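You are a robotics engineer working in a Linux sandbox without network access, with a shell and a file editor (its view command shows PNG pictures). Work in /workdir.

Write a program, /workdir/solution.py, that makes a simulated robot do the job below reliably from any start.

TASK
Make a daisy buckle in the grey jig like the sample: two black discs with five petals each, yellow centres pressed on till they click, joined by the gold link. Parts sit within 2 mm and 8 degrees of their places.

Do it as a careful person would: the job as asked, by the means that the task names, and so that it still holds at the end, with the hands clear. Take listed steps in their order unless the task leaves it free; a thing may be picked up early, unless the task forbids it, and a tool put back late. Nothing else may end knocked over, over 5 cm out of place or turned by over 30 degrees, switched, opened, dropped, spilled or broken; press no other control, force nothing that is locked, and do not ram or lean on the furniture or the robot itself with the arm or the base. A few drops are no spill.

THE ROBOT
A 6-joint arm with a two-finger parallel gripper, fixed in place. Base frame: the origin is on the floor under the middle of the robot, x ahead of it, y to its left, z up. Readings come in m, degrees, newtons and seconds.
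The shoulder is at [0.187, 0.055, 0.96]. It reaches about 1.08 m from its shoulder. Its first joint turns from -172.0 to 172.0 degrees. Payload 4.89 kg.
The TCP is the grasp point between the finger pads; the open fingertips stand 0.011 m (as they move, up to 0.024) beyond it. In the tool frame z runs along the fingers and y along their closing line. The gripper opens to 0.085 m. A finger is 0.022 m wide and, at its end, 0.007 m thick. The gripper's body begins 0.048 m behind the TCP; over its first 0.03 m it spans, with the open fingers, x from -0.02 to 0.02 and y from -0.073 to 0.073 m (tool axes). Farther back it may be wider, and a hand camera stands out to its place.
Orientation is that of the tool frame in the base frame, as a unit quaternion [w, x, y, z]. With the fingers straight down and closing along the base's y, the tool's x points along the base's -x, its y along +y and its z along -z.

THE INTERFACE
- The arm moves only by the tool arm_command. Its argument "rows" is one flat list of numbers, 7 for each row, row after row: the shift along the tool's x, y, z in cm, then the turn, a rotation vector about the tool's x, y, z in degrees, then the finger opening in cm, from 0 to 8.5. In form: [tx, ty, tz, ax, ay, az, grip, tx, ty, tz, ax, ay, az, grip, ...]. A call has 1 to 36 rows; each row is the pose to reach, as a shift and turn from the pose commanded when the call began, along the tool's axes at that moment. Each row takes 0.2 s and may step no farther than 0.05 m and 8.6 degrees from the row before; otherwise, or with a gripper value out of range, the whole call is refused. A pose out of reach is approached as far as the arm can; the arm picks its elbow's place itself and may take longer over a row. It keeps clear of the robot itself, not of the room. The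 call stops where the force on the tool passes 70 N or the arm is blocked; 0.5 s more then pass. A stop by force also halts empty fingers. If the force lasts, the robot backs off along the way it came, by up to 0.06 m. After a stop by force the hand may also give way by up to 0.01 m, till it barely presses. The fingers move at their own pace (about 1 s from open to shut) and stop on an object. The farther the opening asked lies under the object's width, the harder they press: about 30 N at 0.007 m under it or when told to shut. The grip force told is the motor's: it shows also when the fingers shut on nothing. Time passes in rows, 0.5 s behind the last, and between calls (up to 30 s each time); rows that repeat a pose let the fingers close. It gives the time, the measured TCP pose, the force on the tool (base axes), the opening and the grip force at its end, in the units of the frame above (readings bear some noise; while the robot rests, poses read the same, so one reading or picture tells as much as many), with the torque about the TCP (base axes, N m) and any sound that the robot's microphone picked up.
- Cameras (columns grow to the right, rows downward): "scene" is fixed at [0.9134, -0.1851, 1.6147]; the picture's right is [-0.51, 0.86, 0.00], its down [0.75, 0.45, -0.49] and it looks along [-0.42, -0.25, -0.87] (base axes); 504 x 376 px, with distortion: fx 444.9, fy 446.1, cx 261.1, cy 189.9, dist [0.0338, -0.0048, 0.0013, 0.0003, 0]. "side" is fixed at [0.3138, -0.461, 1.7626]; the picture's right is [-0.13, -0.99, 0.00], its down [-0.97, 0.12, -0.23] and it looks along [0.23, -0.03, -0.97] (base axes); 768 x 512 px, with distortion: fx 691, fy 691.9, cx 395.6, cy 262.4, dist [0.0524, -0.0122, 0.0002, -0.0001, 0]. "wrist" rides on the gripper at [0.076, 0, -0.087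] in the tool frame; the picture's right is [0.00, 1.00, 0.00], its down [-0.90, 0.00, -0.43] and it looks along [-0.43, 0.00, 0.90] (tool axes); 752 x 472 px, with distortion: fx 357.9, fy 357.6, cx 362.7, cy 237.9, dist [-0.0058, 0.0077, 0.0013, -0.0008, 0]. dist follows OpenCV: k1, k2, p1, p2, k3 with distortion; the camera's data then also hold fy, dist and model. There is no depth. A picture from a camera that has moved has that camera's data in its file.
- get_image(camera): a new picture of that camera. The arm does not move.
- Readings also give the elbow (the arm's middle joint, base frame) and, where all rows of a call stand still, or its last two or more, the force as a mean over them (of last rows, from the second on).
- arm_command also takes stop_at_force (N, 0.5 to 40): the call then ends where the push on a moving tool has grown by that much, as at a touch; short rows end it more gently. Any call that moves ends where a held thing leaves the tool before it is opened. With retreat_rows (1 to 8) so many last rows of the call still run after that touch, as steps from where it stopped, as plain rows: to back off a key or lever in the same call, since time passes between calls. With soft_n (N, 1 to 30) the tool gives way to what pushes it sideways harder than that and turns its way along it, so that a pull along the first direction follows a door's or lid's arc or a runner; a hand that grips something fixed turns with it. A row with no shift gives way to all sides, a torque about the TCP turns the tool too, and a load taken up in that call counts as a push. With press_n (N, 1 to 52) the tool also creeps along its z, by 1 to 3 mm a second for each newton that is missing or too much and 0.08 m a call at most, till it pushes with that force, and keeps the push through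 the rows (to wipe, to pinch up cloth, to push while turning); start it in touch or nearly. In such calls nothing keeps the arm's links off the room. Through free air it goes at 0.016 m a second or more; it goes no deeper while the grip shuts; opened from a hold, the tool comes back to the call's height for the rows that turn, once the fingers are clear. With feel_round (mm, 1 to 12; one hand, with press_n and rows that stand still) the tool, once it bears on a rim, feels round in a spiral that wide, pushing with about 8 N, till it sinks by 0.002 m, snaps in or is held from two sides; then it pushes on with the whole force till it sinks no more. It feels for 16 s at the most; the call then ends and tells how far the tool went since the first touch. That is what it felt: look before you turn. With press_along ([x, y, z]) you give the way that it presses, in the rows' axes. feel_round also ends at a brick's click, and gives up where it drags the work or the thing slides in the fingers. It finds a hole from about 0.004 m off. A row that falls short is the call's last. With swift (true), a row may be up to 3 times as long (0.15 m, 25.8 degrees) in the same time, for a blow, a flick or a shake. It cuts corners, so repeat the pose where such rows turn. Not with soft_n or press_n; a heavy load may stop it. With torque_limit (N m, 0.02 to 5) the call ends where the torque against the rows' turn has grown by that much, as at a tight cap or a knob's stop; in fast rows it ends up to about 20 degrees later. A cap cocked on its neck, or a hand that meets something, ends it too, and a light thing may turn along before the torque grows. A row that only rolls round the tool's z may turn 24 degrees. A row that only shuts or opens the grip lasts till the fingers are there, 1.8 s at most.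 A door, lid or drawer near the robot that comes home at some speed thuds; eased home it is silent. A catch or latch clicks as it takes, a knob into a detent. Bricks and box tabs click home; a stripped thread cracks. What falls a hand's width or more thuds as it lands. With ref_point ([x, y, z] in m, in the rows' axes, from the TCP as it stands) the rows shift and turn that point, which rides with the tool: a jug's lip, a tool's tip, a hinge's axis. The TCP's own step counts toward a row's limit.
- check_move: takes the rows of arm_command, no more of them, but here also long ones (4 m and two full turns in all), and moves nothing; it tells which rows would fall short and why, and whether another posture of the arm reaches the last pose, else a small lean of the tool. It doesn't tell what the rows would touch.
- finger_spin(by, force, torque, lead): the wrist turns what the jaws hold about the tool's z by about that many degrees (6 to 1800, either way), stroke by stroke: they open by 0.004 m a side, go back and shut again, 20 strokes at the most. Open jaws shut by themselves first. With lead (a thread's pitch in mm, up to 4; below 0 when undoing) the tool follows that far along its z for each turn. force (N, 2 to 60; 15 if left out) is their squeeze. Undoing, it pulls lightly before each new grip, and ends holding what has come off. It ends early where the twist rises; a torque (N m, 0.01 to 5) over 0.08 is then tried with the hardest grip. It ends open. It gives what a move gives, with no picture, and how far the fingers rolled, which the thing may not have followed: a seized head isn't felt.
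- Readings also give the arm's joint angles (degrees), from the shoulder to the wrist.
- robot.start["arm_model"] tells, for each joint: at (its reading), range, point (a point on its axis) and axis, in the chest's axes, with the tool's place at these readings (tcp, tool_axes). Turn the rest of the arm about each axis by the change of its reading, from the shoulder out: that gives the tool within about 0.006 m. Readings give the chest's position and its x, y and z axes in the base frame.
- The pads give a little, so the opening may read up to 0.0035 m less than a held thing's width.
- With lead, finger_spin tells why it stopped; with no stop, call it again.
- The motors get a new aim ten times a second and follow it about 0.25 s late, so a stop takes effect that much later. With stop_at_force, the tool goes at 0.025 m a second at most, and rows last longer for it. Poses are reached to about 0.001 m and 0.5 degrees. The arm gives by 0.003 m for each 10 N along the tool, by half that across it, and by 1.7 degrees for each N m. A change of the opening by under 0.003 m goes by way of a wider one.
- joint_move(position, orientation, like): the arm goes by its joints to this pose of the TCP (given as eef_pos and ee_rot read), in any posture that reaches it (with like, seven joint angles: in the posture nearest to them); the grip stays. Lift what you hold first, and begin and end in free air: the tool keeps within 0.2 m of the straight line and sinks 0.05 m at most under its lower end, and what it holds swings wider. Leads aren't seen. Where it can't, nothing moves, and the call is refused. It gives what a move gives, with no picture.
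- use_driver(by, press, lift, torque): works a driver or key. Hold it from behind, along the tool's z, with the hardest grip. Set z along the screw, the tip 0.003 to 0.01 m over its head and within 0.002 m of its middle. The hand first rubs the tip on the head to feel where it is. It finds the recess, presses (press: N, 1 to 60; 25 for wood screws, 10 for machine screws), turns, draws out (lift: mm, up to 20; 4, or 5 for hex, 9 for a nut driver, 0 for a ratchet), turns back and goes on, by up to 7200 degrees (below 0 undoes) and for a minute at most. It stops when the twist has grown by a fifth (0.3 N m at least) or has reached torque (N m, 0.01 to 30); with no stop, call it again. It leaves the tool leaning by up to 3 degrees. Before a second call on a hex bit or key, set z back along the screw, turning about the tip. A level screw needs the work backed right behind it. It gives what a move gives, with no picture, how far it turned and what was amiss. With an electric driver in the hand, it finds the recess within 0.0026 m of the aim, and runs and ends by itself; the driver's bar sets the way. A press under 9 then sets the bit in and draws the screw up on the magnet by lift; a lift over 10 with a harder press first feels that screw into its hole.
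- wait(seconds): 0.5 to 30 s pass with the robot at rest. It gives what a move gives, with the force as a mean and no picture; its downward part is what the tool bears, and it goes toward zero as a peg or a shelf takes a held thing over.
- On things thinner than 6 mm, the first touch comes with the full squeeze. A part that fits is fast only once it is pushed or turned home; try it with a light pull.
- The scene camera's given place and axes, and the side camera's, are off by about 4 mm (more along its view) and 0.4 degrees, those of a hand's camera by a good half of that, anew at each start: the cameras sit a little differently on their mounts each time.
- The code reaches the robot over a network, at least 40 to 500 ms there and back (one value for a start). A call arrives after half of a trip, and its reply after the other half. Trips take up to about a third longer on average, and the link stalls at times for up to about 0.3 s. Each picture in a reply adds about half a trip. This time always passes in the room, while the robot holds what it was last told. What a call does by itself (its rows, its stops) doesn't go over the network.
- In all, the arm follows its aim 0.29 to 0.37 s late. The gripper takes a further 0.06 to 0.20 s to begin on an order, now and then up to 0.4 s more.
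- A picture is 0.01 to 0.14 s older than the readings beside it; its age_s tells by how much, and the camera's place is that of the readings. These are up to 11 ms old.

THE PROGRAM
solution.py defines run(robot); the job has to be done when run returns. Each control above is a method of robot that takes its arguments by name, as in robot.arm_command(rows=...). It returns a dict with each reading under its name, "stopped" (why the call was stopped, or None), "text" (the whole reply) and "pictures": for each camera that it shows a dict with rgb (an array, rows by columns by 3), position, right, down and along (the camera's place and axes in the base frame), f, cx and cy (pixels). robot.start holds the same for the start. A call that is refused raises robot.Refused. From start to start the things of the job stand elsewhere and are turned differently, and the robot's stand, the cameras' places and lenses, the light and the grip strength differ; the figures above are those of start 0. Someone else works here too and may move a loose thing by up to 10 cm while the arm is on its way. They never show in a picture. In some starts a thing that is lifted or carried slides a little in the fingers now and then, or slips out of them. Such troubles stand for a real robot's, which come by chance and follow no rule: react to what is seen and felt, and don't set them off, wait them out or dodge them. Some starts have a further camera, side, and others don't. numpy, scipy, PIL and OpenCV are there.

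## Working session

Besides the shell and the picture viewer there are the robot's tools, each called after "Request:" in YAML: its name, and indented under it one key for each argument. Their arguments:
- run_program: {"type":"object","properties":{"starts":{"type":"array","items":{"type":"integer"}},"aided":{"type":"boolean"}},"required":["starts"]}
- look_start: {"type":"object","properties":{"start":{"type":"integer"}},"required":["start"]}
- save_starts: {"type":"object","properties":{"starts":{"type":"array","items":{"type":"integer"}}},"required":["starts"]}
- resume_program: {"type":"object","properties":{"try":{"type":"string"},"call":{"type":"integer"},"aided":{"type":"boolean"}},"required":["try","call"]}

Start 0 reads:
time: 0.0
eef_pos: [0.3455, -0.322, 1.0249]
ee_rot: [0.0, 0.0, 1.0, 0.0]
force: [0.3, -0.6, 0.7]
ft_torque: [-0.01, -0.03, -0.04]
gripper_width: 0.0857
gripper_force: 0.0
joint angles: [-66.6, -9.0, 0.0, 115.7, 106.7, 90.0, -66.6]
elbow: [0.0396, 0.0649, 1.3777]
chest position: [0.0001, 0.0, 0.9602]
chest axes: [[1.0, 0.0004, 0.0], [-0.0004, 1.0, 0.0], [0.0, 0.0, 1.0]]
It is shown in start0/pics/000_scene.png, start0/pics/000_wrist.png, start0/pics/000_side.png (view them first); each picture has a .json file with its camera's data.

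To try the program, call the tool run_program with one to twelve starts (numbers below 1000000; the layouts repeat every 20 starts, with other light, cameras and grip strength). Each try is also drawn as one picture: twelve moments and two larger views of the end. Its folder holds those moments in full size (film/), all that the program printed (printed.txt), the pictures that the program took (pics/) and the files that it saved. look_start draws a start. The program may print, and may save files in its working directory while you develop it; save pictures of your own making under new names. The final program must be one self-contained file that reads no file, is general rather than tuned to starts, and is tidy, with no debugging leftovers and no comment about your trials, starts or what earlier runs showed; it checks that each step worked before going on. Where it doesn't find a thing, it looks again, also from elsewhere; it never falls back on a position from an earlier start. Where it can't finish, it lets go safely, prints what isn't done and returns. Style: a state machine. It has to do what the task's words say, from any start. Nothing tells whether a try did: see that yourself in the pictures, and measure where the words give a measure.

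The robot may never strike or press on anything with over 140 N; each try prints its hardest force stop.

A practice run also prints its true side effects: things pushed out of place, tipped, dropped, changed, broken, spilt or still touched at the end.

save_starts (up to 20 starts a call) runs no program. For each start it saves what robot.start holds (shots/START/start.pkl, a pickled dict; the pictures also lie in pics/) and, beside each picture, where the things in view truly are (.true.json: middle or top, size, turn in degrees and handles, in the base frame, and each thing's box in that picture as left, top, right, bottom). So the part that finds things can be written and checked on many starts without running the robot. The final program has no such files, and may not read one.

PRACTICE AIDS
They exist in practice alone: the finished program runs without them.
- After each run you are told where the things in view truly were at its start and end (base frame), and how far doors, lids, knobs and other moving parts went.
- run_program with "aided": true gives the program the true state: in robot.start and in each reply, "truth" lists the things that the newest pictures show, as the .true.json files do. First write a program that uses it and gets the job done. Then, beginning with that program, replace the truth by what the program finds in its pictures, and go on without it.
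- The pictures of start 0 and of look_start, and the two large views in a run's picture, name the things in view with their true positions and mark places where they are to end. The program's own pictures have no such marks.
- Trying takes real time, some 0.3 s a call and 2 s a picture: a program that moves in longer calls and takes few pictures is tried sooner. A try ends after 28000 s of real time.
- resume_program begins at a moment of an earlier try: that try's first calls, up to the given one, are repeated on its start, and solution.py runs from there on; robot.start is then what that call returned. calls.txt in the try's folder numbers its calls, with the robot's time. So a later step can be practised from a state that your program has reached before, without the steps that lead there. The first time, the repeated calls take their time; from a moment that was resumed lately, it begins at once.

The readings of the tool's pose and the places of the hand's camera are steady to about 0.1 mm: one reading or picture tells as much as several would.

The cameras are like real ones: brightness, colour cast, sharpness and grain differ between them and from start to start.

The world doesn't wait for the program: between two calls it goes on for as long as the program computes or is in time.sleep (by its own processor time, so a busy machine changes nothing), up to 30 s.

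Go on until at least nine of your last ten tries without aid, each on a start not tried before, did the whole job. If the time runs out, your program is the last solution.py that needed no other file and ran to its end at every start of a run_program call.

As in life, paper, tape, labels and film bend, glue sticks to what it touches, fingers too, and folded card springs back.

```bash
cd /workdir; ls -laR . | head -50; for f in start0/pics/*.json; do echo $f; cat $f; echo; done; nproc; python3 -V
```

```text
.:
total 16
drwxr-xr-x  4 agent agent 4096 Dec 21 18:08 .
drwxr-xr-x 22 root  root  4096 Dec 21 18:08 ..
drwxr-xr-x  2 agent agent 4096 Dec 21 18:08 pics
drwxr-xr-x  3 agent agent 4096 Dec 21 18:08 start0

./pics:
total 8
drwxr-xr-x 2 agent agent 4096 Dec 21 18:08 .
drwxr-xr-x 4 agent agent 4096 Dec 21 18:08 ..

./start0:
total 12
drwxr-xr-x 3 agent agent 4096 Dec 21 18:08 .
drwxr-xr-x 4 agent agent 4096 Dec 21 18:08 ..
drwxr-xr-x 2 agent agent 4096 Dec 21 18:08 pics

./start0/pics:
total 1232
drwxr-xr-x 2 agent agent   4096 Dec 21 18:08 .
drwxr-xr-x 3 agent agent   4096 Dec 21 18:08 ..
-rw-r--r-- 1 agent agent    274 Jan  1  1970 000_scene.json
-rw-r--r-- 1 agent agent 292397 Jan  1  1970 000_scene.png
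-rw-r--r-- 1 agent agent    277 Jan  1  1970 000_side.json
-rw-r--r-- 1 agent agent 511755 Jan  1  1970 000_side.png
-rw-r--r-- 1 agent agent    270 Jan  1  1970 000_wrist.json
-rw-r--r-- 1 agent agent 430945 Jan  1  1970 000_wrist.png
start0/pics/000_scene.json
{"position": [0.9134, -0.1851, 1.6147], "right": [-0.5112, 0.8595, 0.0], "down": [0.7511, 0.4468, -0.486], "along": [-0.4177, -0.2484, -0.874], "f": 444.9, "cx": 261.1, "cy": 189.9, "fy": 446.1, "dist": [0.0338, -0.0048, 0.0013, 0.0003, 0], "model": "radial", "age_s": 0.07}
start0/pics/000_side.json
{"position": [0.3138, -0.461, 1.7626], "right": [-0.1274, -0.9919, 0.0], "down": [-0.9653, 0.124, -0.2296], "along": [0.2278, -0.0293, -0.9733], "f": 691.0, "cx": 395.6, "cy": 262.4, "fy": 691.9, "dist": [0.0524, -0.0122, 0.0002, -0.0001, 0], "model": "radial", "age_s": 0.093}
start0/pics/000_wrist.json
{"position": [0.2704, -0.3224, 1.112], "right": [-0.0002, 1.0, 0.0003], "down": [0.9029, 0.0001, 0.43], "along": [0.43, 0.0004, -0.9029], "f": 357.9, "cx": 362.7, "cy": 237.9, "fy": 357.6, "dist": [-0.0058, 0.0077, 0.0013, -0.0008, 0], "model": "radial", "age_s": 0.037}
2
Python 3.13.15
```

View /workdir/start0/pics/000_scene.png

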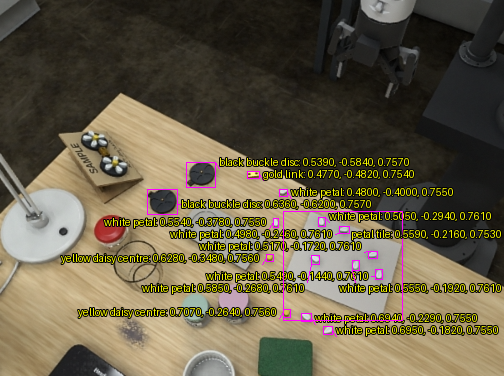

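View /workdir/start0/pics/000_wrist.png

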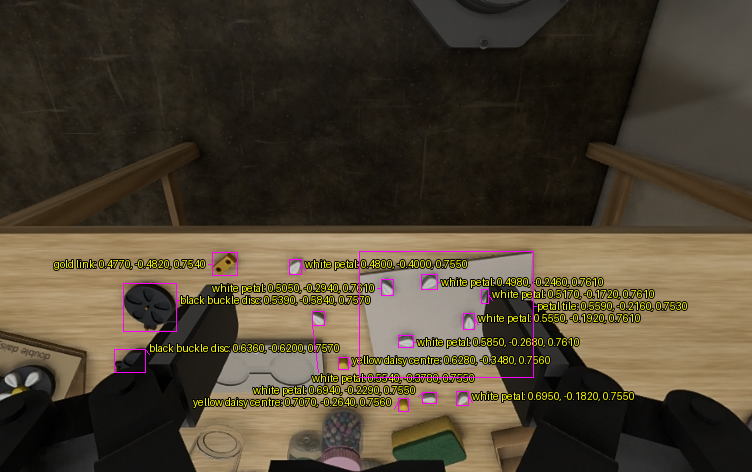

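View /workdir/start0/pics/000_side.png

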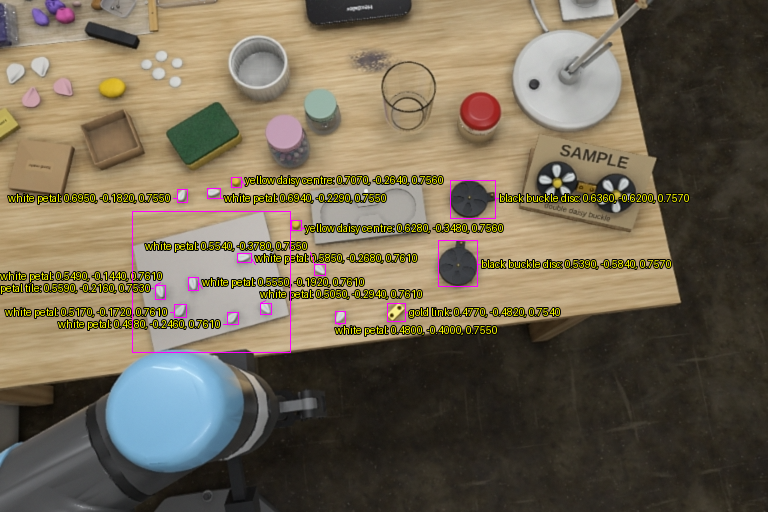

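Request:
save_starts:
  starts: [0,1,2,3,4,5,6,7,8,9,10,11,12,13,14,15,16,17,18,19]

```text
shots/0: start.pkl, pics/000_scene.true.json, pics/000_wrist.true.json, pics/000_side.true.json
shots/1: start.pkl, pics/000_scene.true.json, pics/000_wrist.true.json, pics/000_side.true.json
shots/2: start.pkl, pics/000_scene.true.json, pics/000_wrist.true.json, pics/000_side.true.json
shots/3: start.pkl, pics/000_scene.true.json, pics/000_wrist.true.json, pics/000_side.true.json
shots/4: start.pkl, pics/000_scene.true.json, pics/000_wrist.true.json, pics/000_side.true.json
shots/5: start.pkl, pics/000_scene.true.json, pics/000_wrist.true.json, pics/000_side.true.json
shots/6: start.pkl, pics/000_scene.true.json, pics/000_wrist.true.json, pics/000_side.true.json
shots/7: start.pkl, pics/000_scene.true.json, pics/000_wrist.true.json, pics/000_side.true.json
shots/8: start.pkl, pics/000_scene.true.json, pics/000_wrist.true.json, pics/000_side.true.json
shots/9: start.pkl, pics/000_scene.true.json, pics/000_wrist.true.json, pics/000_side.true.json
shots/10: start.pkl, pics/000_scene.true.json, pics/000_wrist.true.json, pics/000_side.true.json
shots/11: start.pkl, pics/000_scene.true.json, pics/000_wrist.true.json, pics/000_side.true.json
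shots/12: start.pkl, pics/000_scene.true.json, pics/000_wrist.true.json, pics/000_side.true.json
shots/13: start.pkl, pics/000_scene.true.json, pics/000_wrist.true.json, pics/000_side.true.json
shots/14: start.pkl, pics/000_scene.true.json, pics/000_wrist.true.json, pics/000_side.true.json
shots/15: start.pkl, pics/000_scene.true.json, pics/000_wrist.true.json, pics/000_side.true.json
shots/16: start.pkl, pics/000_scene.true.json, pics/000_wrist.true.json, pics/000_side.true.json
shots/17: start.pkl, pics/000_scene.true.json, pics/000_wrist.true.json, pics/000_side.true.json
shots/18: start.pkl, pics/000_scene.true.json, pics/000_wrist.true.json, pics/000_side.true.json
shots/19: start.pkl, pics/000_scene.true.json, pics/000_wrist.true.json, pics/000_side.true.json
```

```bash
cd /workdir; ls shots/0 shots/0/pics; cat shots/0/pics/000_side.true.json; echo; python3 -c "
import pickle
d=pickle.load(open('shots/0/start.pkl','rb'))
for k,v in d.items():
    if k=='pictures':
        for c,p in v.items(): print(c,{a:(b.shape if hasattr(b,'shape') else b) for a,b in p.items()})
    else: print(k,v)
"; pip list 2>/dev/null
```

```text
shots/0:
pics
start.pkl

shots/0/pics:
000_scene.json
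000_scene.png
000_scene.true.json
000_side.json
000_side.png
000_side.true.json
000_wrist.json
000_wrist.png
000_wrist.true.json
{"time_s": 0.0, "things": [{"name": "black buckle disc", "centre": [0.539, -0.584, 0.757], "size": [0.069, 0.058, 0.014], "yaw": -16.0, "tilt": 0, "foot_top_z": [0.75, 0.764], "box": [438, 240, 477, 286]}, {"name": "white petal", "centre": [0.517, -0.172, 0.761], "size": [0.018, 0.012, 0.01], "yaw": 140.0, "tilt": 0, "foot_top_z": [0.756, 0.766], "box": [174, 304, 186, 317]}, {"name": "white petal", "centre": [0.498, -0.246, 0.761], "size": [0.018, 0.012, 0.01], "yaw": 128.0, "tilt": 0, "foot_top_z": [0.756, 0.766], "box": [227, 312, 238, 324]}, {"name": "white petal", "centre": [0.505, -0.294, 0.761], "size": [0.018, 0.012, 0.01], "yaw": 32.0, "tilt": 0, "foot_top_z": [0.756, 0.766], "box": [260, 303, 271, 314]}, {"name": "white petal", "centre": [0.48, -0.4, 0.755], "size": [0.018, 0.012, 0.01], "yaw": -38.0, "tilt": 0, "foot_top_z": [0.75, 0.76], "box": [335, 311, 345, 323]}, {"name": "white petal", "centre": [0.549, -0.144, 0.761], "size": [0.018, 0.012, 0.01], "yaw": 14.0, "tilt": 0, "foot_top_z": [0.756, 0.766], "box": [155, 285, 165, 299]}, {"name": "black buckle disc", "centre": [0.636, -0.62, 0.757], "size": [0.069, 0.058, 0.014], "yaw": -90.0, "tilt": 0, "foot_top_z": [0.75, 0.764], "box": [450, 180, 495, 218]}, {"name": "white petal", "centre": [0.555, -0.192, 0.761], "size": [0.018, 0.012, 0.01], "yaw": 10.0, "tilt": 0, "foot_top_z": [0.756, 0.766], "box": [188, 277, 198, 290]}, {"name": "white petal", "centre": [0.585, -0.268, 0.761], "size": [0.018, 0.012, 0.01], "yaw": 90.0, "tilt": 0, "foot_top_z": [0.756, 0.766], "box": [237, 253, 251, 262]}, {"name": "white petal", "centre": [0.554, -0.378, 0.755], "size": [0.018, 0.012, 0.01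], "yaw": 41.0, "tilt": 0, "foot_top_z": [0.75, 0.76], "box": [314, 264, 325, 275]}, {"name": "white petal", "centre": [0.695, -0.182, 0.755], "size": [0.018, 0.012, 0.01], "yaw": 151.0, "tilt": 0, "foot_top_z": [0.75, 0.76], "box": [177, 189, 187, 202]}, {"name": "white petal", "centre": [0.694, -0.229, 0.755], "size": [0.018, 0.012, 0.01], "yaw": 90.0, "tilt": 0, "foot_top_z": [0.75, 0.76], "box": [207, 188, 220, 198]}, {"name": "gold link", "centre": [0.477, -0.482, 0.754], "size": [0.026, 0.013, 0.009], "yaw": 128.0, "tilt": 0, "foot_top_z": [0.75, 0.759], "box": [387, 303, 405, 321]}, {"name": "yellow daisy centre", "centre": [0.707, -0.264, 0.756], "size": [0.013, 0.013, 0.012], "yaw": 98.0, "tilt": 0, "foot_top_z": [0.75, 0.762], "box": [231, 177, 241, 187]}, {"name": "yellow daisy centre", "centre": [0.628, -0.348, 0.756], "size": [0.013, 0.013, 0.012], "yaw": -2.0, "tilt": 0, "foot_top_z": [0.75, 0.762], "box": [291, 220, 301, 230]}, {"name": "petal tile", "centre": [0.559, -0.216, 0.753], "size": [0.2, 0.165, 0.006], "yaw": -81.0, "tilt": 0, "foot_top_z": [0.75, 0.756], "box": [132, 211, 290, 352]}]}
stopped None
text time: 0.0
eef_pos: [0.3455, -0.322, 1.0249]
ee_rot: [0.0, 0.0, 1.0, 0.0]
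force: [0.3, -0.6, 0.7]
ft_torque: [-0.01, -0.03, -0.04]
gripper_width: 0.0857
gripper_force: 0.0
joint angles: [-66.6, -9.0, 0.0, 115.7, 106.7, 90.0, -66.6]
elbow: [0.0396, 0.0649, 1.3777]
chest position: [0.0001, 0.0, 0.9602]
chest axes: [[1.0, 0.0004, 0.0], [-0.0004, 1.0, 0.0], [0.0, 0.0, 1.0]]
time 0.0
eef_pos [0.3455, -0.322, 1.0249]
ee_rot [0.0, 0.0, 1.0, 0.0]
force [0.3, -0.6, 0.7]
ft_torque [-0.01, -0.03, -0.04]
gripper_width 0.0857
gripper_force 0.0
joint angles [-66.6, -9.0, 0.0, 115.7, 106.7, 90.0, -66.6]
elbow [0.0396, 0.0649, 1.3777]
chest position [0.0001, 0.0, 0.9602]
chest axes [[1.0, 0.0004, 0.0], [-0.0004, 1.0, 0.0], [0.0, 0.0, 1.0]]
scene {'position': (3,), 'right': (3,), 'down': (3,), 'along': (3,), 'f': 444.9, 'cx': 261.1, 'cy': 189.9, 'fy': 446.1, 'dist': (5,), 'model': 'radial', 'age_s': 0.07, 'rgb': (376, 504, 3)}
wrist {'position': (3,), 'right': (3,), 'down': (3,), 'along': (3,), 'f': 357.9, 'cx': 362.7, 'cy': 237.9, 'fy': 357.6, 'dist': (5,), 'model': 'radial', 'age_s': 0.037, 'rgb': (472, 752, 3)}
side {'position': (3,), 'right': (3,), 'down': (3,), 'along': (3,), 'f': 691.0, 'cx': 395.6, 'cy': 262.4, 'fy': 691.9, 'dist': (5,), 'model': 'radial', 'age_s': 0.093, 'rgb': (512, 768, 3)}
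arm_model {'at': [-66.6, -8.97, 0.0, 115.69, 106.72, 90.0, -66.62], 'range': [[-170.0, 170.0], [-95.0, 112.0], [0.0, 0.0], [2.0, 164.0], [-66.0, 273.0], [-170.0, 170.0], [-175.0, 175.0]], 'point': [[0.06, 0.0, 0.0], [0.1867, 0.0548, 0.0], [0.1867, 0.0548, 0.0], [0.0401, 0.0636, 0.4198], [0.1892, -0.281, 0.307], [0.3058, -0.2306, 0.307], [0.3455, -0.3223, 0.207]], 'axis': [[0.0, 0.0, 1.0], [0.9178, 0.3971, 0.0], [0.0, 0.0, 0.0], [0.9178, 0.3971, 0.0], [-0.9178, -0.3971, 0.0], [-0.3971, 0.9178, -0.0001], [0.0, -0.0001, -1.0]], 'slides': [False, False, False, False, False, False, False], 'tcp': [0.3454, -0.3223, 0.065], 'tool_axes': [[-1.0, -0.0003, 0.0], [-0.0003, 1.0, -0.0001], [0.0, -0.0001, -1.0]]}
```

```bash
cd /workdir; mkdir -p v; python3 -c "
import cv2,numpy as np
im=cv2.imread('shots/0/pics/000_side.png')
c=im[120:340,290:680]
cv2.imwrite('v/a.png',cv2.resize(c,None,fx=4,fy=4,interpolation=cv2.INTER_CUBIC))
ims=[cv2.imread(f'shots/{i}/pics/000_side.png') for i in range(20)]
print([i.shape for i in ims])
for k in range(0,20,4):
    r=[cv2.resize(i,(768,512)) for i in ims[k:k+4]]
    cv2.imwrite(f'v/side{k}.png',np.vstack([np.hstack(r[:2]),np.hstack(r[2:])]))
"; python3 -c "
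import numpy, scipy, cv2, PIL; print(numpy.__version__, scipy.__version__, cv2.__version__, PIL.__version__)"; python3 -m pip list 2>/dev/null; free -g; which gcc g++
```

```text
[(512, 768, 3), (512, 768, 3), (512, 768, 3), (512, 768, 3), (512, 768, 3), (512, 768, 3), (512, 768, 3), (512, 768, 3), (512, 768, 3), (512, 768, 3), (512, 768, 3), (512, 768, 3), (512, 768, 3), (512, 768, 3), (512, 768, 3), (512, 768, 3), (512, 768, 3), (512, 768, 3), (512, 768, 3), (512, 768, 3)]
2.3.5 1.16.1 4.12.0 12.3.0
               total        used        free      shared  buff/cache   available
Mem:               3           0           3           0           0           3
Swap:              0           0           0which: no gcc in (/usr/local/sbin:/usr/local/bin:/usr/sbin:/usr/bin:/sbin:/bin)
which: no g++ in (/usr/local/sbin:/usr/local/bin:/usr/sbin:/usr/bin:/sbin:/bin)
```

View /workdir/v/a.png

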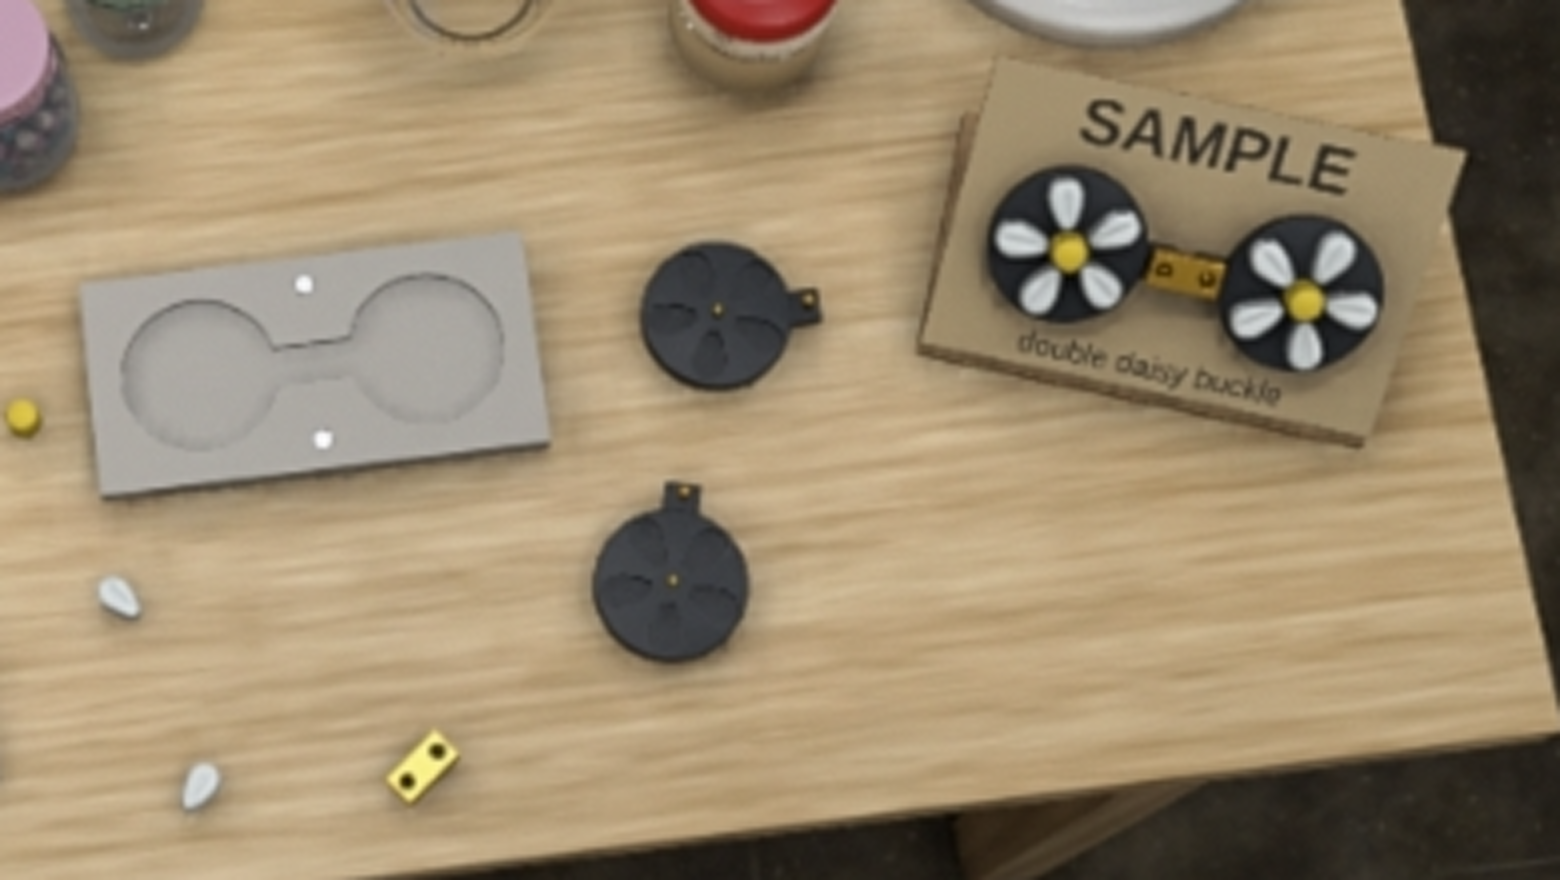

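View /workdir/v/side0.png

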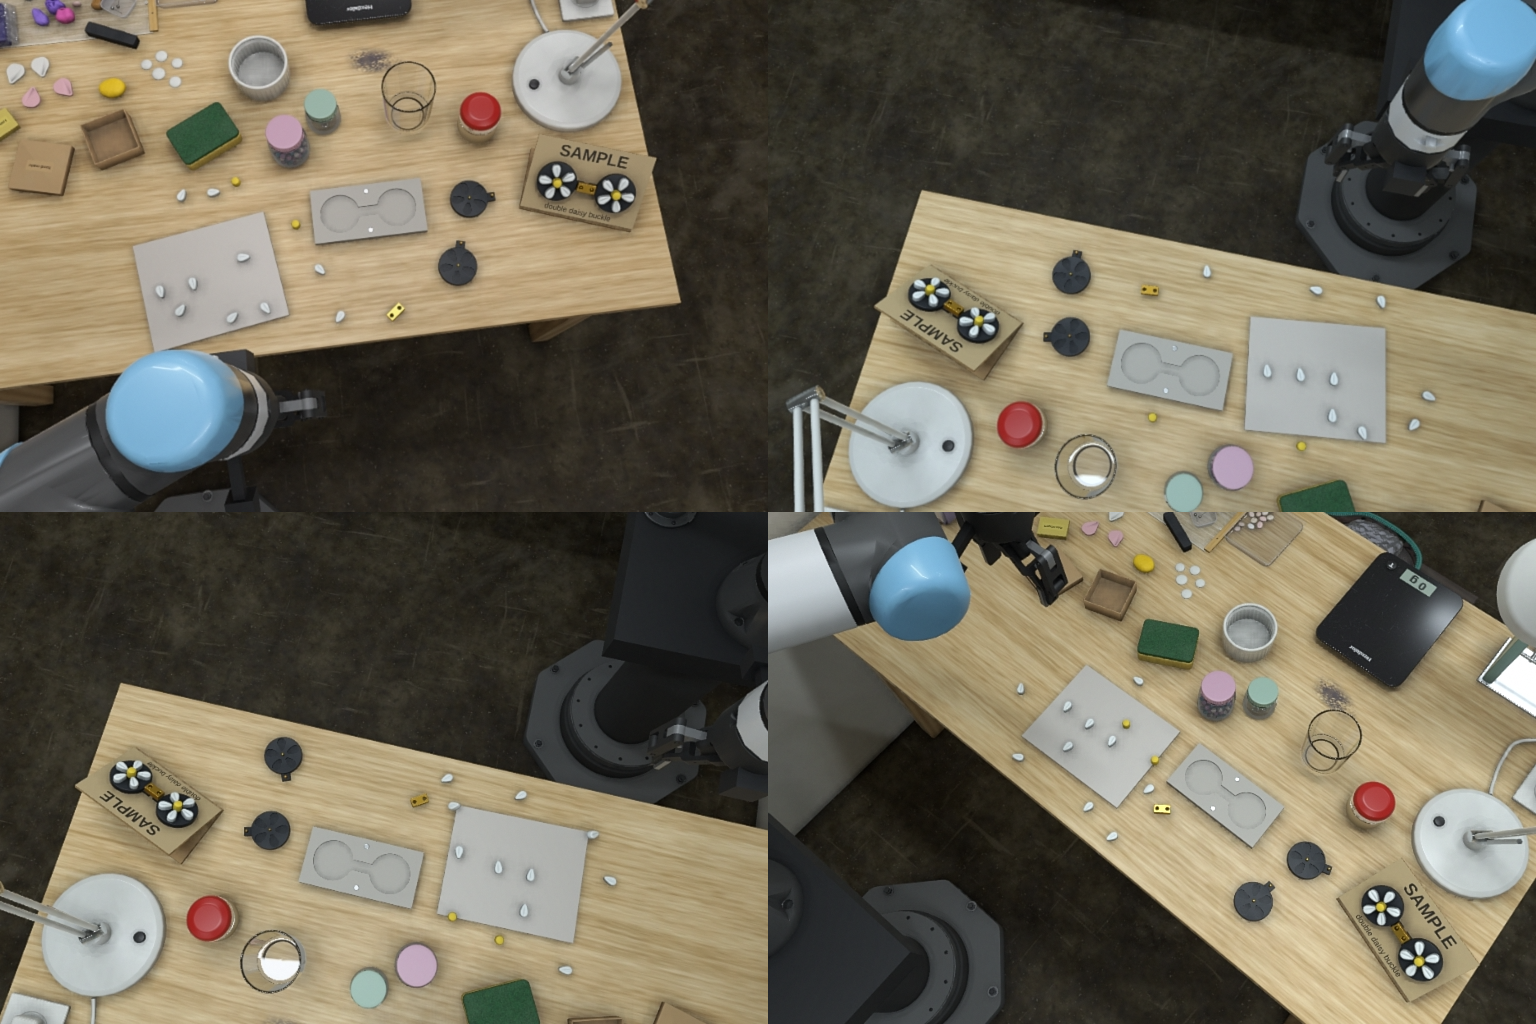

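View /workdir/v/side4.png

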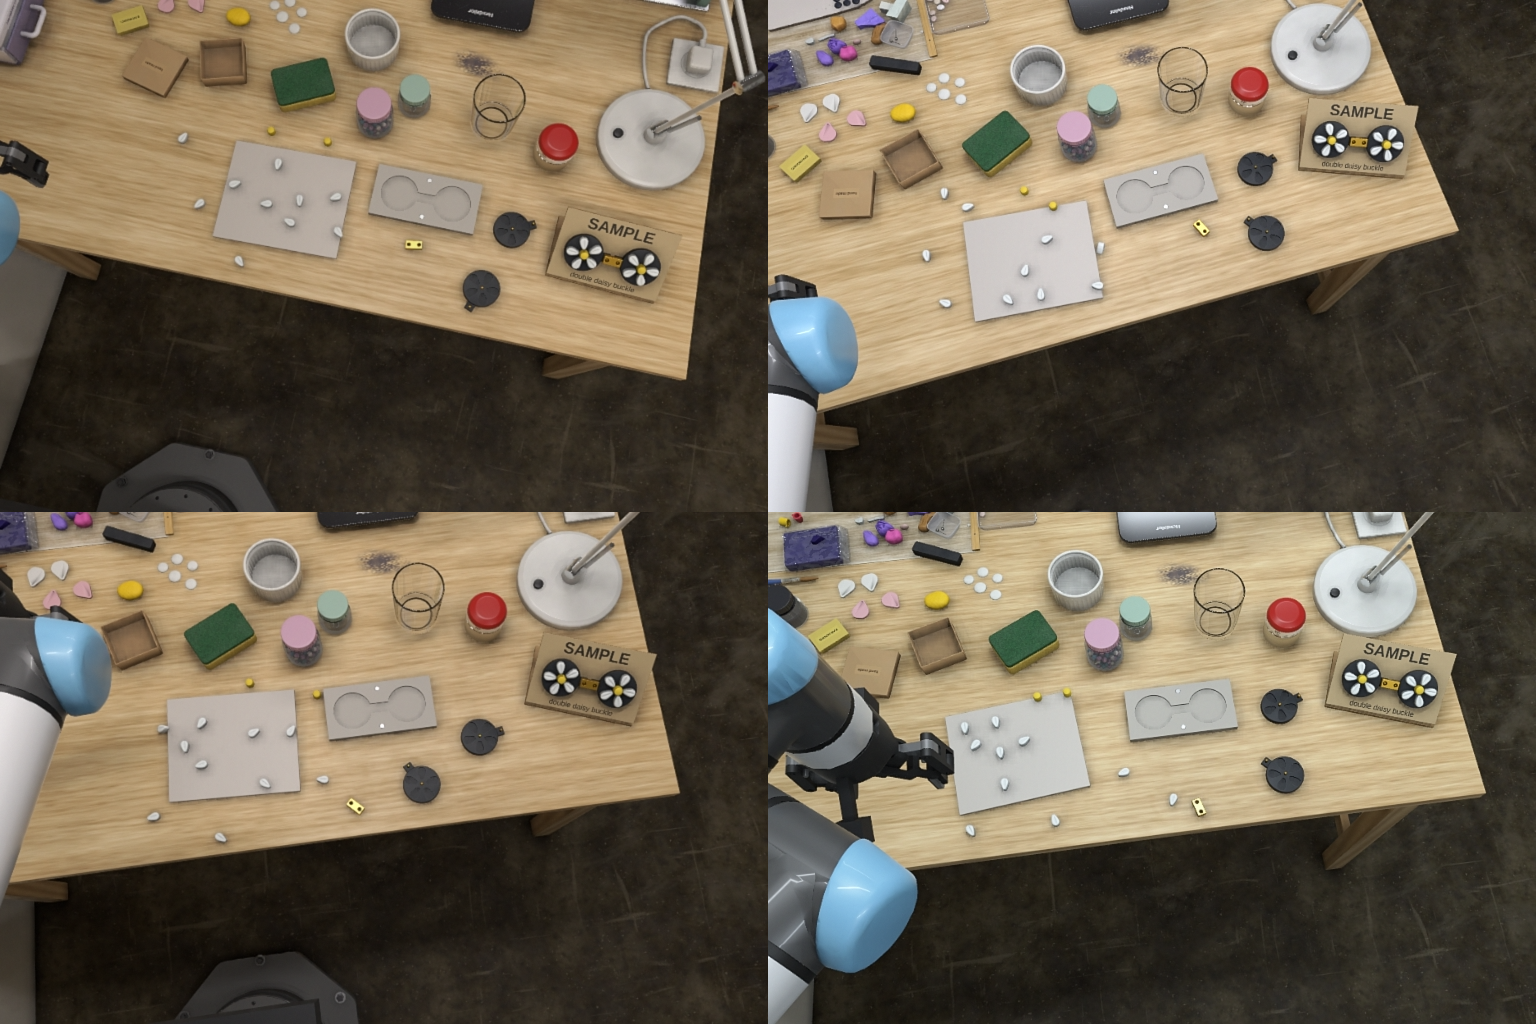

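```bash
cd /workdir; python3 -c "
import json,pickle,numpy as np
for i in range(20):
    d=pickle.load(open(f'shots/{i}/start.pkl','rb'))
    T={}
    for c in ['side','scene','wrist']:
        for t in json.load(open(f'shots/{i}/pics/000_{c}.true.json'))['things']:
            T[(t['name'],tuple(t['centre']))]=t
    print(i,d['eef_pos'],d['ee_rot'],d['chest position'],list(d['pictures']), d['joint angles'])
    for n in sorted(set(k[0] for k in T)):
        print('   ',n[:12],' '.join('(%.3f,%.3f,%.3f,%d%s)'%(*t['centre'][:2],t['foot_top_z'][0],t['yaw'],',T%d'%t['tilt'] if t['tilt'] else '') for k,t in T.items() if k[0]==n), [t['size'] for k,t in T.items() if k[0]==n][0])
" | head -75
```

```text
0 [0.3455, -0.322, 1.0249] [0.0, 0.0, 1.0, 0.0] [0.0001, 0.0, 0.9602] ['scene', 'wrist', 'side'] [-66.6, -9.0, 0.0, 115.7, 106.7, 90.0, -66.6]
    black buckle (0.539,-0.584,0.750,-16) (0.636,-0.620,0.750,-90) [0.069, 0.058, 0.014]
    gold link (0.477,-0.482,0.750,128) [0.026, 0.013, 0.009]
    petal tile (0.559,-0.216,0.750,-81) [0.2, 0.165, 0.006]
    white petal (0.517,-0.172,0.756,140) (0.498,-0.246,0.756,128) (0.505,-0.294,0.756,32) (0.480,-0.400,0.750,-38) (0.549,-0.144,0.756,14) (0.555,-0.192,0.756,10) (0.585,-0.268,0.756,90) (0.554,-0.378,0.750,41) (0.695,-0.182,0.750,151) (0.694,-0.229,0.750,90) [0.018, 0.012, 0.01]
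    yellow daisy (0.707,-0.264,0.750,98) (0.628,-0.348,0.750,-2) [0.013, 0.013, 0.012]
1 [0.3869, -0.257, 0.9952] [0.0, 0.0, 1.0, 0.0] [0.0, -0.0001, 0.9599] ['scene', 'wrist', 'side'] [-57.0, -9.7, 0.0, 120.9, 111.2, 90.0, -57.0]
    black buckle (0.521,-0.636,0.750,-180) (0.620,-0.620,0.750,-78) [0.069, 0.058, 0.014]
    gold link (0.525,-0.514,0.750,96) [0.026, 0.013, 0.009]
    petal tile (0.602,-0.250,0.750,-83) [0.2, 0.165, 0.006]
    white petal (0.594,-0.089,0.750,-107) (0.471,-0.172,0.750,-157) (0.473,-0.270,0.750,84) (0.479,-0.436,0.750,15) (0.639,-0.106,0.750,146) (0.599,-0.226,0.756,8) (0.604,-0.274,0.756,19) (0.608,-0.322,0.756,16) (0.665,-0.176,0.756,-151) (0.651,-0.221,0.756,9) [0.018, 0.012, 0.01]
    yellow daisy (0.701,-0.257,0.750,-168) (0.707,-0.471,0.750,19) [0.013, 0.013, 0.012]
2 [0.417, -0.1511, 1.0382] [0.0, -0.001, 1.0, 0.0] [0.0, -0.0, 0.96] ['scene', 'wrist', 'side'] [-43.2, -16.1, 0.0, 119.1, 103.0, 90.0, -43.2]
    black buckle (0.452,-0.666,0.750,22) (0.565,-0.661,0.750,-74) [0.069, 0.058, 0.014]
    gold link (0.467,-0.449,0.750,122) [0.026, 0.013, 0.009]
    petal tile (0.540,-0.290,0.750,-88) [0.2, 0.165, 0.006]
    white petal (0.458,-0.187,0.748,-59,T33) (0.425,-0.302,0.750,131) (0.425,-0.416,0.750,127) (0.464,-0.396,0.749,-73,T39) (0.519,-0.151,0.750,77) (0.539,-0.266,0.756,2) (0.539,-0.314,0.756,13) (0.531,-0.375,0.756,-172) (0.658,-0.193,0.750,98) (0.591,-0.266,0.756,4) [0.018, 0.012, 0.01]
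    yellow daisy (0.640,-0.292,0.750,-38) (0.624,-0.365,0.756,82) [0.013, 0.013, 0.012]
3 [0.5989, -0.0914, 1.0847] [0.0, 0.0, 1.0, 0.0] [-0.0001, 0.0, 0.96] ['scene', 'wrist', 'side'] [-23.9, 5.7, 0.0, 92.6, 98.3, 90.0, -23.9]
    black buckle (0.535,-0.545,0.750,-10) (0.632,-0.575,0.750,-74) [0.069, 0.058, 0.014]
    gold link (0.554,-0.348,0.750,-54) [0.026, 0.013, 0.009]
    petal tile (0.590,-0.190,0.750,-88) [0.2, 0.165, 0.006]
    white petal (0.475,-0.114,0.750,-64) (0.537,-0.166,0.756,-7) (0.483,-0.256,0.750,-7) (0.471,-0.316,0.750,-21) (0.589,-0.118,0.756,7) (0.589,-0.166,0.756,2) (0.589,-0.214,0.756,13) (0.565,-0.311,0.750,-14,T180) (0.567,-0.034,0.750,-143) (0.701,-0.175,0.750,-84) [0.018, 0.012, 0.01]
    yellow daisy (0.627,-0.213,0.756,-40) (0.608,-0.289,0.756,134) [0.013, 0.013, 0.012]
4 [0.5817, 0.0976, 1.0032] [0.0, 0.0, 1.0, 0.0] [0.0002, 0.0, 0.9601] ['scene', 'wrist', 'side'] [-4.0, 6.3, 0.0, 104.2, 110.5, 90.0, -4.0]
    black buckle (0.606,-0.522,0.750,159) (0.717,-0.558,0.750,-64) [0.069, 0.058, 0.014]
    gift box lid (0.865,0.075,0.750,76) [0.079, 0.079, 0.012]
    gold link (0.658,-0.407,0.750,-80) [0.026, 0.013, 0.009]
    white petal (0.651,-0.059,0.750,-36) (0.574,-0.145,0.750,48) (0.651,-0.207,0.756,-104) (0.651,-0.286,0.756,48) (0.695,-0.107,0.756,120) (0.673,-0.164,0.756,-77) (0.689,-0.214,0.756,13) (0.707,-0.269,0.756,-56) (0.755,-0.003,0.750,156) (0.741,-0.166,0.756,4) [0.018, 0.012, 0.01]
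    yellow daisy (0.797,-0.140,0.750,90) (0.798,-0.234,0.750,118) [0.013, 0.013, 0.012]
5 [0.5526, 0.0927, 1.0165] [0.0, -0.001, 1.0, 0.0] [-0.0001, -0.0001, 0.9599] ['scene', 'wrist', 'side'] [-4.9, 1.6, 0.0, 107.2, 108.8, 90.0, -4.9]
    black buckle (0.574,-0.549,0.750,36) (0.681,-0.575,0.750,-74) [0.069, 0.058, 0.014]
    gift box lid (0.815,0.075,0.750,76) [0.079, 0.079, 0.012]
    gold link (0.605,-0.455,0.750,-156) [0.026, 0.013, 0.009]
    white petal (0.597,-0.039,0.750,-125) (0.573,-0.134,0.756,31) (0.568,-0.184,0.756,170) (0.557,-0.272,0.756,-108) (0.679,-0.026,0.750,-1) (0.612,-0.170,0.756,151) (0.653,-0.214,0.756,100) (0.617,-0.292,0.747,-30,T90) (0.775,-0.072,0.750,-12) (0.742,-0.104,0.750,93) [0.018, 0.012, 0.01]
    yellow daisy (0.745,-0.197,0.750,137) (0.704,-0.236,0.756,147) [0.013, 0.013, 0.012]
6 [0.6155, 0.0383, 1.0172] [0.0, 0.0, 1.0, 0.0] [0.0001, 0.0001, 0.9601] ['scene', 'wrist', 'side'] [-10.0, 9.1, 0.0, 98.7, 107.9, 90.0, -10.0]
    black buckle (0.460,-0.406,0.750,28) (0.519,-0.514,0.750,-81) [0.069, 0.058, 0.014]
    gift box lid (0.715,0.125,0.750,76) [0.079, 0.079, 0.012]
    gold link (0.434,-0.303,0.750,46) [0.026, 0.013, 0.009]
    white petal (0.459,0.001,0.750,-79) (0.413,-0.097,0.750,51) (0.482,-0.258,0.750,-100) (0.486,-0.171,0.756,46) (0.560,-0.054,0.756,3) (0.528,-0.077,0.756,-78) (0.569,-0.161,0.756,113) (0.564,-0.218,0.756,140) (0.595,-0.022,0.749,88,T32) (0.595,-0.082,0.756,-37) [0.018, 0.012, 0.01]
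    yellow daisy (0.653,-0.161,0.750,-113) (0.620,-0.264,0.750,109) [0.013, 0.013, 0.012]
7 [0.5602, -0.2192, 1.0502] [0.0, -0.001, 1.0, 0.0] [0.0, -0.0001, 0.9597] ['scene', 'wrist', 'side'] [-37.9, 6.5, 0.0, 96.8, 103.3, 90.0, -37.9]
    black buckle (0.611,-0.700,0.750,45) (0.723,-0.721,0.750,-71) [0.069, 0.058, 0.014]
    gold link (0.573,-0.565,0.750,-165) [0.026, 0.013, 0.009]
    petal tile (0.700,-0.298,0.750,-84) [0.2, 0.165, 0.006]
    white petal (0.582,-0.223,0.750,25) (0.646,-0.278,0.756,-3) (0.582,-0.348,0.750,-166) (0.590,-0.528,0.750,-22) (0.715,-0.237,0.756,-45) (0.698,-0.274,0.756,7) (0.713,-0.312,0.756,116) (0.643,-0.459,0.750,-72) (0.746,-0.222,0.756,3) (0.749,-0.270,0.756,8) [0.018, 0.012, 0.01]
    yellow daisy (0.785,-0.338,0.756,178) (0.786,-0.385,0.756,-72) [0.013, 0.013, 0.012]
8 [0.1255, -0.4444, 1.0596] [0.0, 0.0, 1.0, 0.0] [0.0002, -0.0, 0.9598] ['scene', 'wrist', 'side'] [-99.0, -7.4, 0.0, 109.2, 101.7, 90.0, -99.0]
    black buckle (0.521,-0.691,0.750,-67) (0.618,-0.718,0.750,-77) [0.069, 0.058, 0.014]
    gold link (0.522,-0.563,0.750,-12) [0.026, 0.013, 0.009]
    white petal (0.625,-0.121,0.750,0) (0.482,-0.276,0.750,150,T180) (0.532,-0.365,0.756,10) (0.459,-0.368,0.750,-119) (0.535,-0.211,0.750,142) (0.584,-0.317,0.756,2) (0.569,-0.369,0.756,113) (0.584,-0.413,0.756,11) (0.604,-0.162,0.750,-50) (0.626,-0.309,0.756,-166) [0.018, 0.012, 0.01]
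    yellow daisy (0.607,-0.365,0.756,60) (0.634,-0.461,0.750,77,T180) [0.013, 0.013, 0.012]
9 [0.0629, -0.5838, 1.0121] [0.0, 0.0, 1.0, 0.0] [0.0001, -0.0, 0.9602] ['scene', 'wrist', 'side'] [-103.0, 12.9, 0.0, 95.0, 107.9, 90.0, -103.0]
    black buckle (0.625,-0.724,0.750,125) (0.733,-0.717,0.750,-58) [0.069, 0.058, 0.014]
    gold link (0.648,-0.571,0.750,144) [0.026, 0.013, 0.009]
    white petal (0.672,-0.235,0.748,33,T44) (0.595,-0.435,0.750,136) (0.566,-0.392,0.750,-110) (0.602,-0.563,0.750,64) (0.689,-0.268,0.756,7) (0.689,-0.316,0.756,2) (0.718,-0.352,0.756,-159) (0.663,-0.477,0.750,0) (0.797,-0.297,0.750,-153) (0.741,-0.316,0.756,4) [0.018, 0.012, 0.01]
    yellow daisy (0.803,-0.362,0.750,46) (0.827,-0.545,0.750,112) [0.013, 0.013, 0.012]
10 [0.1859, -0.4432, 1.0713] [0.0, 0.0, 1.0, 0.0] [-0.0001, 0.0, 0.9598] ['scene', 'wrist', 'side'] [-91.0, -6.1, 0.0, 106.3, 100.2, 90.0, -91.0]
    black buckle (0.528,-0.607,0.750,13) (0.635,-0.616,0.750,-74) [0.069, 0.058, 0.014]
    gold link (0.454,-0.552,0.750,157) [0.026, 0.013, 0.009]
    white petal (0.549,-0.187,0.756,-134) (0.478,-0.207,0.750,-133) (0.499,-0.248,0.750,33) (0.508,-0.453,0.750,71) (0.589,-0.168,0.756,7) (0.589,-0.216,0.756,2) (0.583,-0.269,0.756,123) (0.574,-0.318,0.756,-84) (0.662,-0.144,0.756,171) (0.628,-0.205,0.756,105) [0.018, 0.012, 0.01]
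    yellow daisy (0.642,-0.264,0.756,90) (0.545,-0.464,0.750,112) [0.013, 0.013, 0.012]
11 [0.5884, -0.138, 1.0229] [0.0, 0.0, 1.0, 0.0] [-0.0001, 0.0002, 0.96] ['scene', 'wrist', 'side'] [-28.9, 7.5, 0.0, 99.8, 107.3, 90.0, -28.9]
    black buckle (0.552,-0.623,0.750,92) (0.637,-0.630,0.750,-70) [0.069, 0.058, 0.014]
    gold link (0.515,-0.426,0.750,-22) [0.026, 0.013, 0.009]
    petal tile (0.601,-0.244,0.750,-89) [0.2, 0.165, 0.006]
    white petal (0.477,-0.217,0.750,-47) (0.567,-0.197,0.756,49) (0.542,-0.245,0.756,-57) (0.514,-0.320,0.749,16,T34) (0.529,-0.059,0.750,150) (0.600,-0.220,0.756,1) (0.599,-0.268,0.756,12) (0.598,-0.316,0.756,10) (0.691,-0.212,0.750,-91) (0.652,-0.220,0.756,3) [0.018, 0.012, 0.01]
    yellow daisy (0.652,-0.298,0.756,146) (0.684,-0.352,0.748,6,T90) [0.013, 0.013, 0.012]
12 [0.2372, -0.4191, 1.007] [0.0, 0.0, 1.0, 0.0] [-0.0002, 0.0, 0.9599] ['scene', 'wrist', 'side'] [-84.2, -4.5, 0.0, 114.6, 110.1, 90.0, -84.2]
    black buckle (0.638,-0.540,0.750,-141) (0.734,-0.574,0.750,-80) [0.069, 0.058, 0.014]
    gold link (0.606,-0.451,0.750,-57) [0.026, 0.013, 0.009]
    white petal (0.618,-0.117,0.756,81) (0.565,-0.220,0.750,-172) (0.613,-0.214,0.756,20) (0.632,-0.337,0.750,107) (0.756,-0.079,0.750,-99) (0.658,-0.178,0.756,5) (0.658,-0.221,0.756,87) (0.660,-0.385,0.750,-169) (0.749,-0.030,0.750,-144) (0.772,-0.165,0.756,-28) [0.018, 0.012, 0.01]
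    yellow daisy (0.737,-0.209,0.756,-167) (0.787,-0.214,0.750,-70) [0.013, 0.013, 0.012]
13 [0.5951, -0.174, 1.0878] [0.0, 0.0, 1.0, 0.0] [0.0, -0.0001, 0.9599] ['scene', 'wrist', 'side'] [-31.8, 7.8, 0.0, 89.7, 97.5, 90.0, -31.8]
```

```bash
cd /workdir; cat > tr.py <<'E'
import json,pickle,numpy as np
def truth(i):
    T={}
    import os
    for c in ['side','scene','wrist']:
        f=f'shots/{i}/pics/000_{c}.true.json'
        if not os.path.exists(f): continue
        for t in json.load(open(f))['things']:
            T[(t['name'],tuple(t['centre']))]=t
    return list(T.values())
E
python3 -c "
from tr import *
from collections import Counter
for i in range(20):
    T=truth(i); d=pickle.load(open(f'shots/{i}/start.pkl','rb'))
    print(i,list(Counter(t['name'][:9] for t in T).items()), d['eef_pos'], np.round(d['pictures']['scene']['position'],2))
    for t in T:
        if t['tilt']: print('     ',t['name'],t['centre'],t['size'],t['yaw'],t['tilt'],t['foot_top_z'])
print(set(k for i in range(20) for t in truth(i) for k in t))
"
```

```text
0 [('black buc', 2), ('white pet', 10), ('gold link', 1), ('yellow da', 2), ('petal til', 1)] [0.3455, -0.322, 1.0249] [ 0.91 -0.19  1.61]
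1 [('black buc', 2), ('white pet', 10), ('gold link', 1), ('yellow da', 2), ('petal til', 1)] [0.3869, -0.257, 0.9952] [ 1.16 -0.13  1.39]
2 [('black buc', 2), ('white pet', 10), ('gold link', 1), ('yellow da', 2), ('petal til', 1)] [0.417, -0.1511, 1.0382] [ 1.11 -0.12  1.34]
      white petal [0.458, -0.187, 0.758] [0.018, 0.012, 0.01] -59.0 33 [0.748, 0.769]
      white petal [0.464, -0.396, 0.759] [0.018, 0.012, 0.01] -73.0 39 [0.749, 0.769]
3 [('black buc', 2), ('white pet', 10), ('gold link', 1), ('yellow da', 2), ('petal til', 1)] [0.5989, -0.0914, 1.0847] [ 0.87 -0.09  1.65]
      white petal [0.565, -0.311, 0.755] [0.018, 0.012, 0.01] -14.0 180 [0.75, 0.76]
4 [('black buc', 2), ('white pet', 10), ('gold link', 1), ('yellow da', 2), ('gift box ', 1)] [0.5817, 0.0976, 1.0032] [ 1.12 -0.07  1.63]
5 [('black buc', 2), ('white pet', 10), ('gold link', 1), ('yellow da', 2), ('gift box ', 1)] [0.5526, 0.0927, 1.0165] [ 1.21 -0.53  1.57]
      white petal [0.617, -0.292, 0.755] [0.018, 0.012, 0.01] -30.0 90 [0.747, 0.764]
6 [('black buc', 2), ('white pet', 10), ('gold link', 1), ('yellow da', 2), ('gift box ', 1)] [0.6155, 0.0383, 1.0172] [1.02 0.11 1.42]
      white petal [0.595, -0.022, 0.759] [0.018, 0.012, 0.01] 88.0 32 [0.749, 0.768]
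7 [('black buc', 2), ('white pet', 10), ('gold link', 1), ('yellow da', 2), ('petal til', 1)] [0.5602, -0.2192, 1.0502] [ 1.29 -0.34  1.4 ]
8 [('black buc', 2), ('white pet', 10), ('gold link', 1), ('yellow da', 2)] [0.1255, -0.4444, 1.0596] [ 1.17 -0.37  1.47]
      white petal [0.482, -0.276, 0.755] [0.018, 0.012, 0.01] 150.0 180 [0.75, 0.76]
      yellow daisy centre [0.634, -0.461, 0.756] [0.013, 0.013, 0.012] 77.0 180 [0.75, 0.762]
9 [('black buc', 2), ('white pet', 10), ('gold link', 1), ('yellow da', 2)] [0.0629, -0.5838, 1.0121] [ 0.34 -0.49  1.85]
      white petal [0.672, -0.235, 0.759] [0.018, 0.012, 0.01] 33.0 44 [0.748, 0.769]
10 [('black buc', 2), ('white pet', 10), ('gold link', 1), ('yellow da', 2)] [0.1859, -0.4432, 1.0713] [0.79 0.07 1.53]
11 [('black buc', 2), ('white pet', 10), ('gold link', 1), ('yellow da', 2), ('petal til', 1)] [0.5884, -0.138, 1.0229] [ 0.4  -0.62  1.79]
      white petal [0.514, -0.32, 0.759] [0.018, 0.012, 0.01] 16.0 34 [0.749, 0.769]
      yellow daisy centre [0.684, -0.352, 0.756] [0.013, 0.013, 0.012] 6.0 90 [0.748, 0.764]
12 [('black buc', 2), ('white pet', 10), ('gold link', 1), ('yellow da', 2)] [0.2372, -0.4191, 1.007] [0.69 0.37 1.41]
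13 [('black buc', 2), ('white pet', 10), ('gold link', 1), ('yellow da', 2), ('petal til', 1)] [0.5951, -0.174, 1.0878] [ 0.87 -0.31  1.76]
      white petal [0.535, -0.106, 0.755] [0.018, 0.012, 0.01] -106.0 180 [0.75, 0.76]
      white petal [0.702, -0.076, 0.755] [0.018, 0.012, 0.01] -170.0 90 [0.747, 0.764]
      yellow daisy centre [0.658, -0.3, 0.756] [0.013, 0.013, 0.012] 48.0 90 [0.748, 0.764]
14 [('black buc', 2), ('white pet', 10), ('gold link', 1), ('yellow da', 2)] [0.1486, -0.6272, 1.0059] [ 1.21 -0.24  1.48]
      white petal [0.597, -0.279, 0.755] [0.018, 0.012, 0.01] 98.0 90 [0.747, 0.764]
      white petal [0.711, -0.296, 0.758] [0.018, 0.012, 0.01] 52.0 34 [0.748, 0.768]
15 [('black buc', 2), ('white pet', 10), ('gold link', 1), ('yellow da', 2), ('gift box ', 1)] [0.5458, 0.0224, 1.08] [ 0.81 -0.21  1.83]
      white petal [0.65, -0.448, 0.755] [0.018, 0.012, 0.01] -167.0 90 [0.747, 0.764]
16 [('black buc', 2), ('white pet', 10), ('gold link', 1), ('yellow da', 2), ('petal til', 1)] [0.4903, -0.3141, 1.032] [ 1.29 -0.48  1.21]
      yellow daisy centre [0.633, -0.351, 0.756] [0.013, 0.013, 0.012] -95.0 90 [0.748, 0.764]
17 [('black buc', 2), ('white pet', 10), ('gold link', 1), ('yellow da', 2), ('sample ea', 1)] [0.3859, -0.4757, 1.0716] [ 1.03 -0.61  1.62]
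18 [('black buc', 2), ('white pet', 10), ('gold link', 1), ('yellow da', 2), ('petal til', 1)] [0.4019, -0.1647, 1.0559] [0.89 0.03 1.55]
      white petal [0.381, -0.12, 0.755] [0.018, 0.012, 0.01] -31.0 90 [0.748, 0.763]
      white petal [0.571, -0.156, 0.755] [0.018, 0.012, 0.01] 94.0 90 [0.747, 0.764]
19 [('black buc', 2), ('white pet', 10), ('gold link', 1), ('yellow da', 2)] [0.0645, -0.4559, 1.0698] [0.61 0.26 1.58]
      white petal [0.501, -0.225, 0.755] [0.018, 0.012, 0.01] -87.0 90 [0.747, 0.764]
{'foot_top_z', 'name', 'centre', 'size', 'tilt', 'box', 'yaw'}
```

Request:
look_start:
  start: 8

```text
time: 0.0
eef_pos: [0.1255, -0.4444, 1.0596]
ee_rot: [0.0, 0.0, 1.0, 0.0]
force: [0.7, -0.1, 0.2]
ft_torque: [0.0, -0.01, -0.01]
gripper_width: 0.0852
gripper_force: 0.1
joint angles: [-99.0, -7.4, 0.0, 109.2, 101.7, 90.0, -99.0]
elbow: [0.0747, 0.0526, 1.3806]
chest position: [0.0002, -0.0, 0.9598]
chest axes: [[1.0, 0.0, 0.0], [0.0, 1.0, 0.0], [0.0, 0.0, 1.0]]
pictures: runs/002_start8/pics/000_scene.png, runs/002_start8/pics/000_wrist.png, runs/002_start8/pics/000_side.png
```

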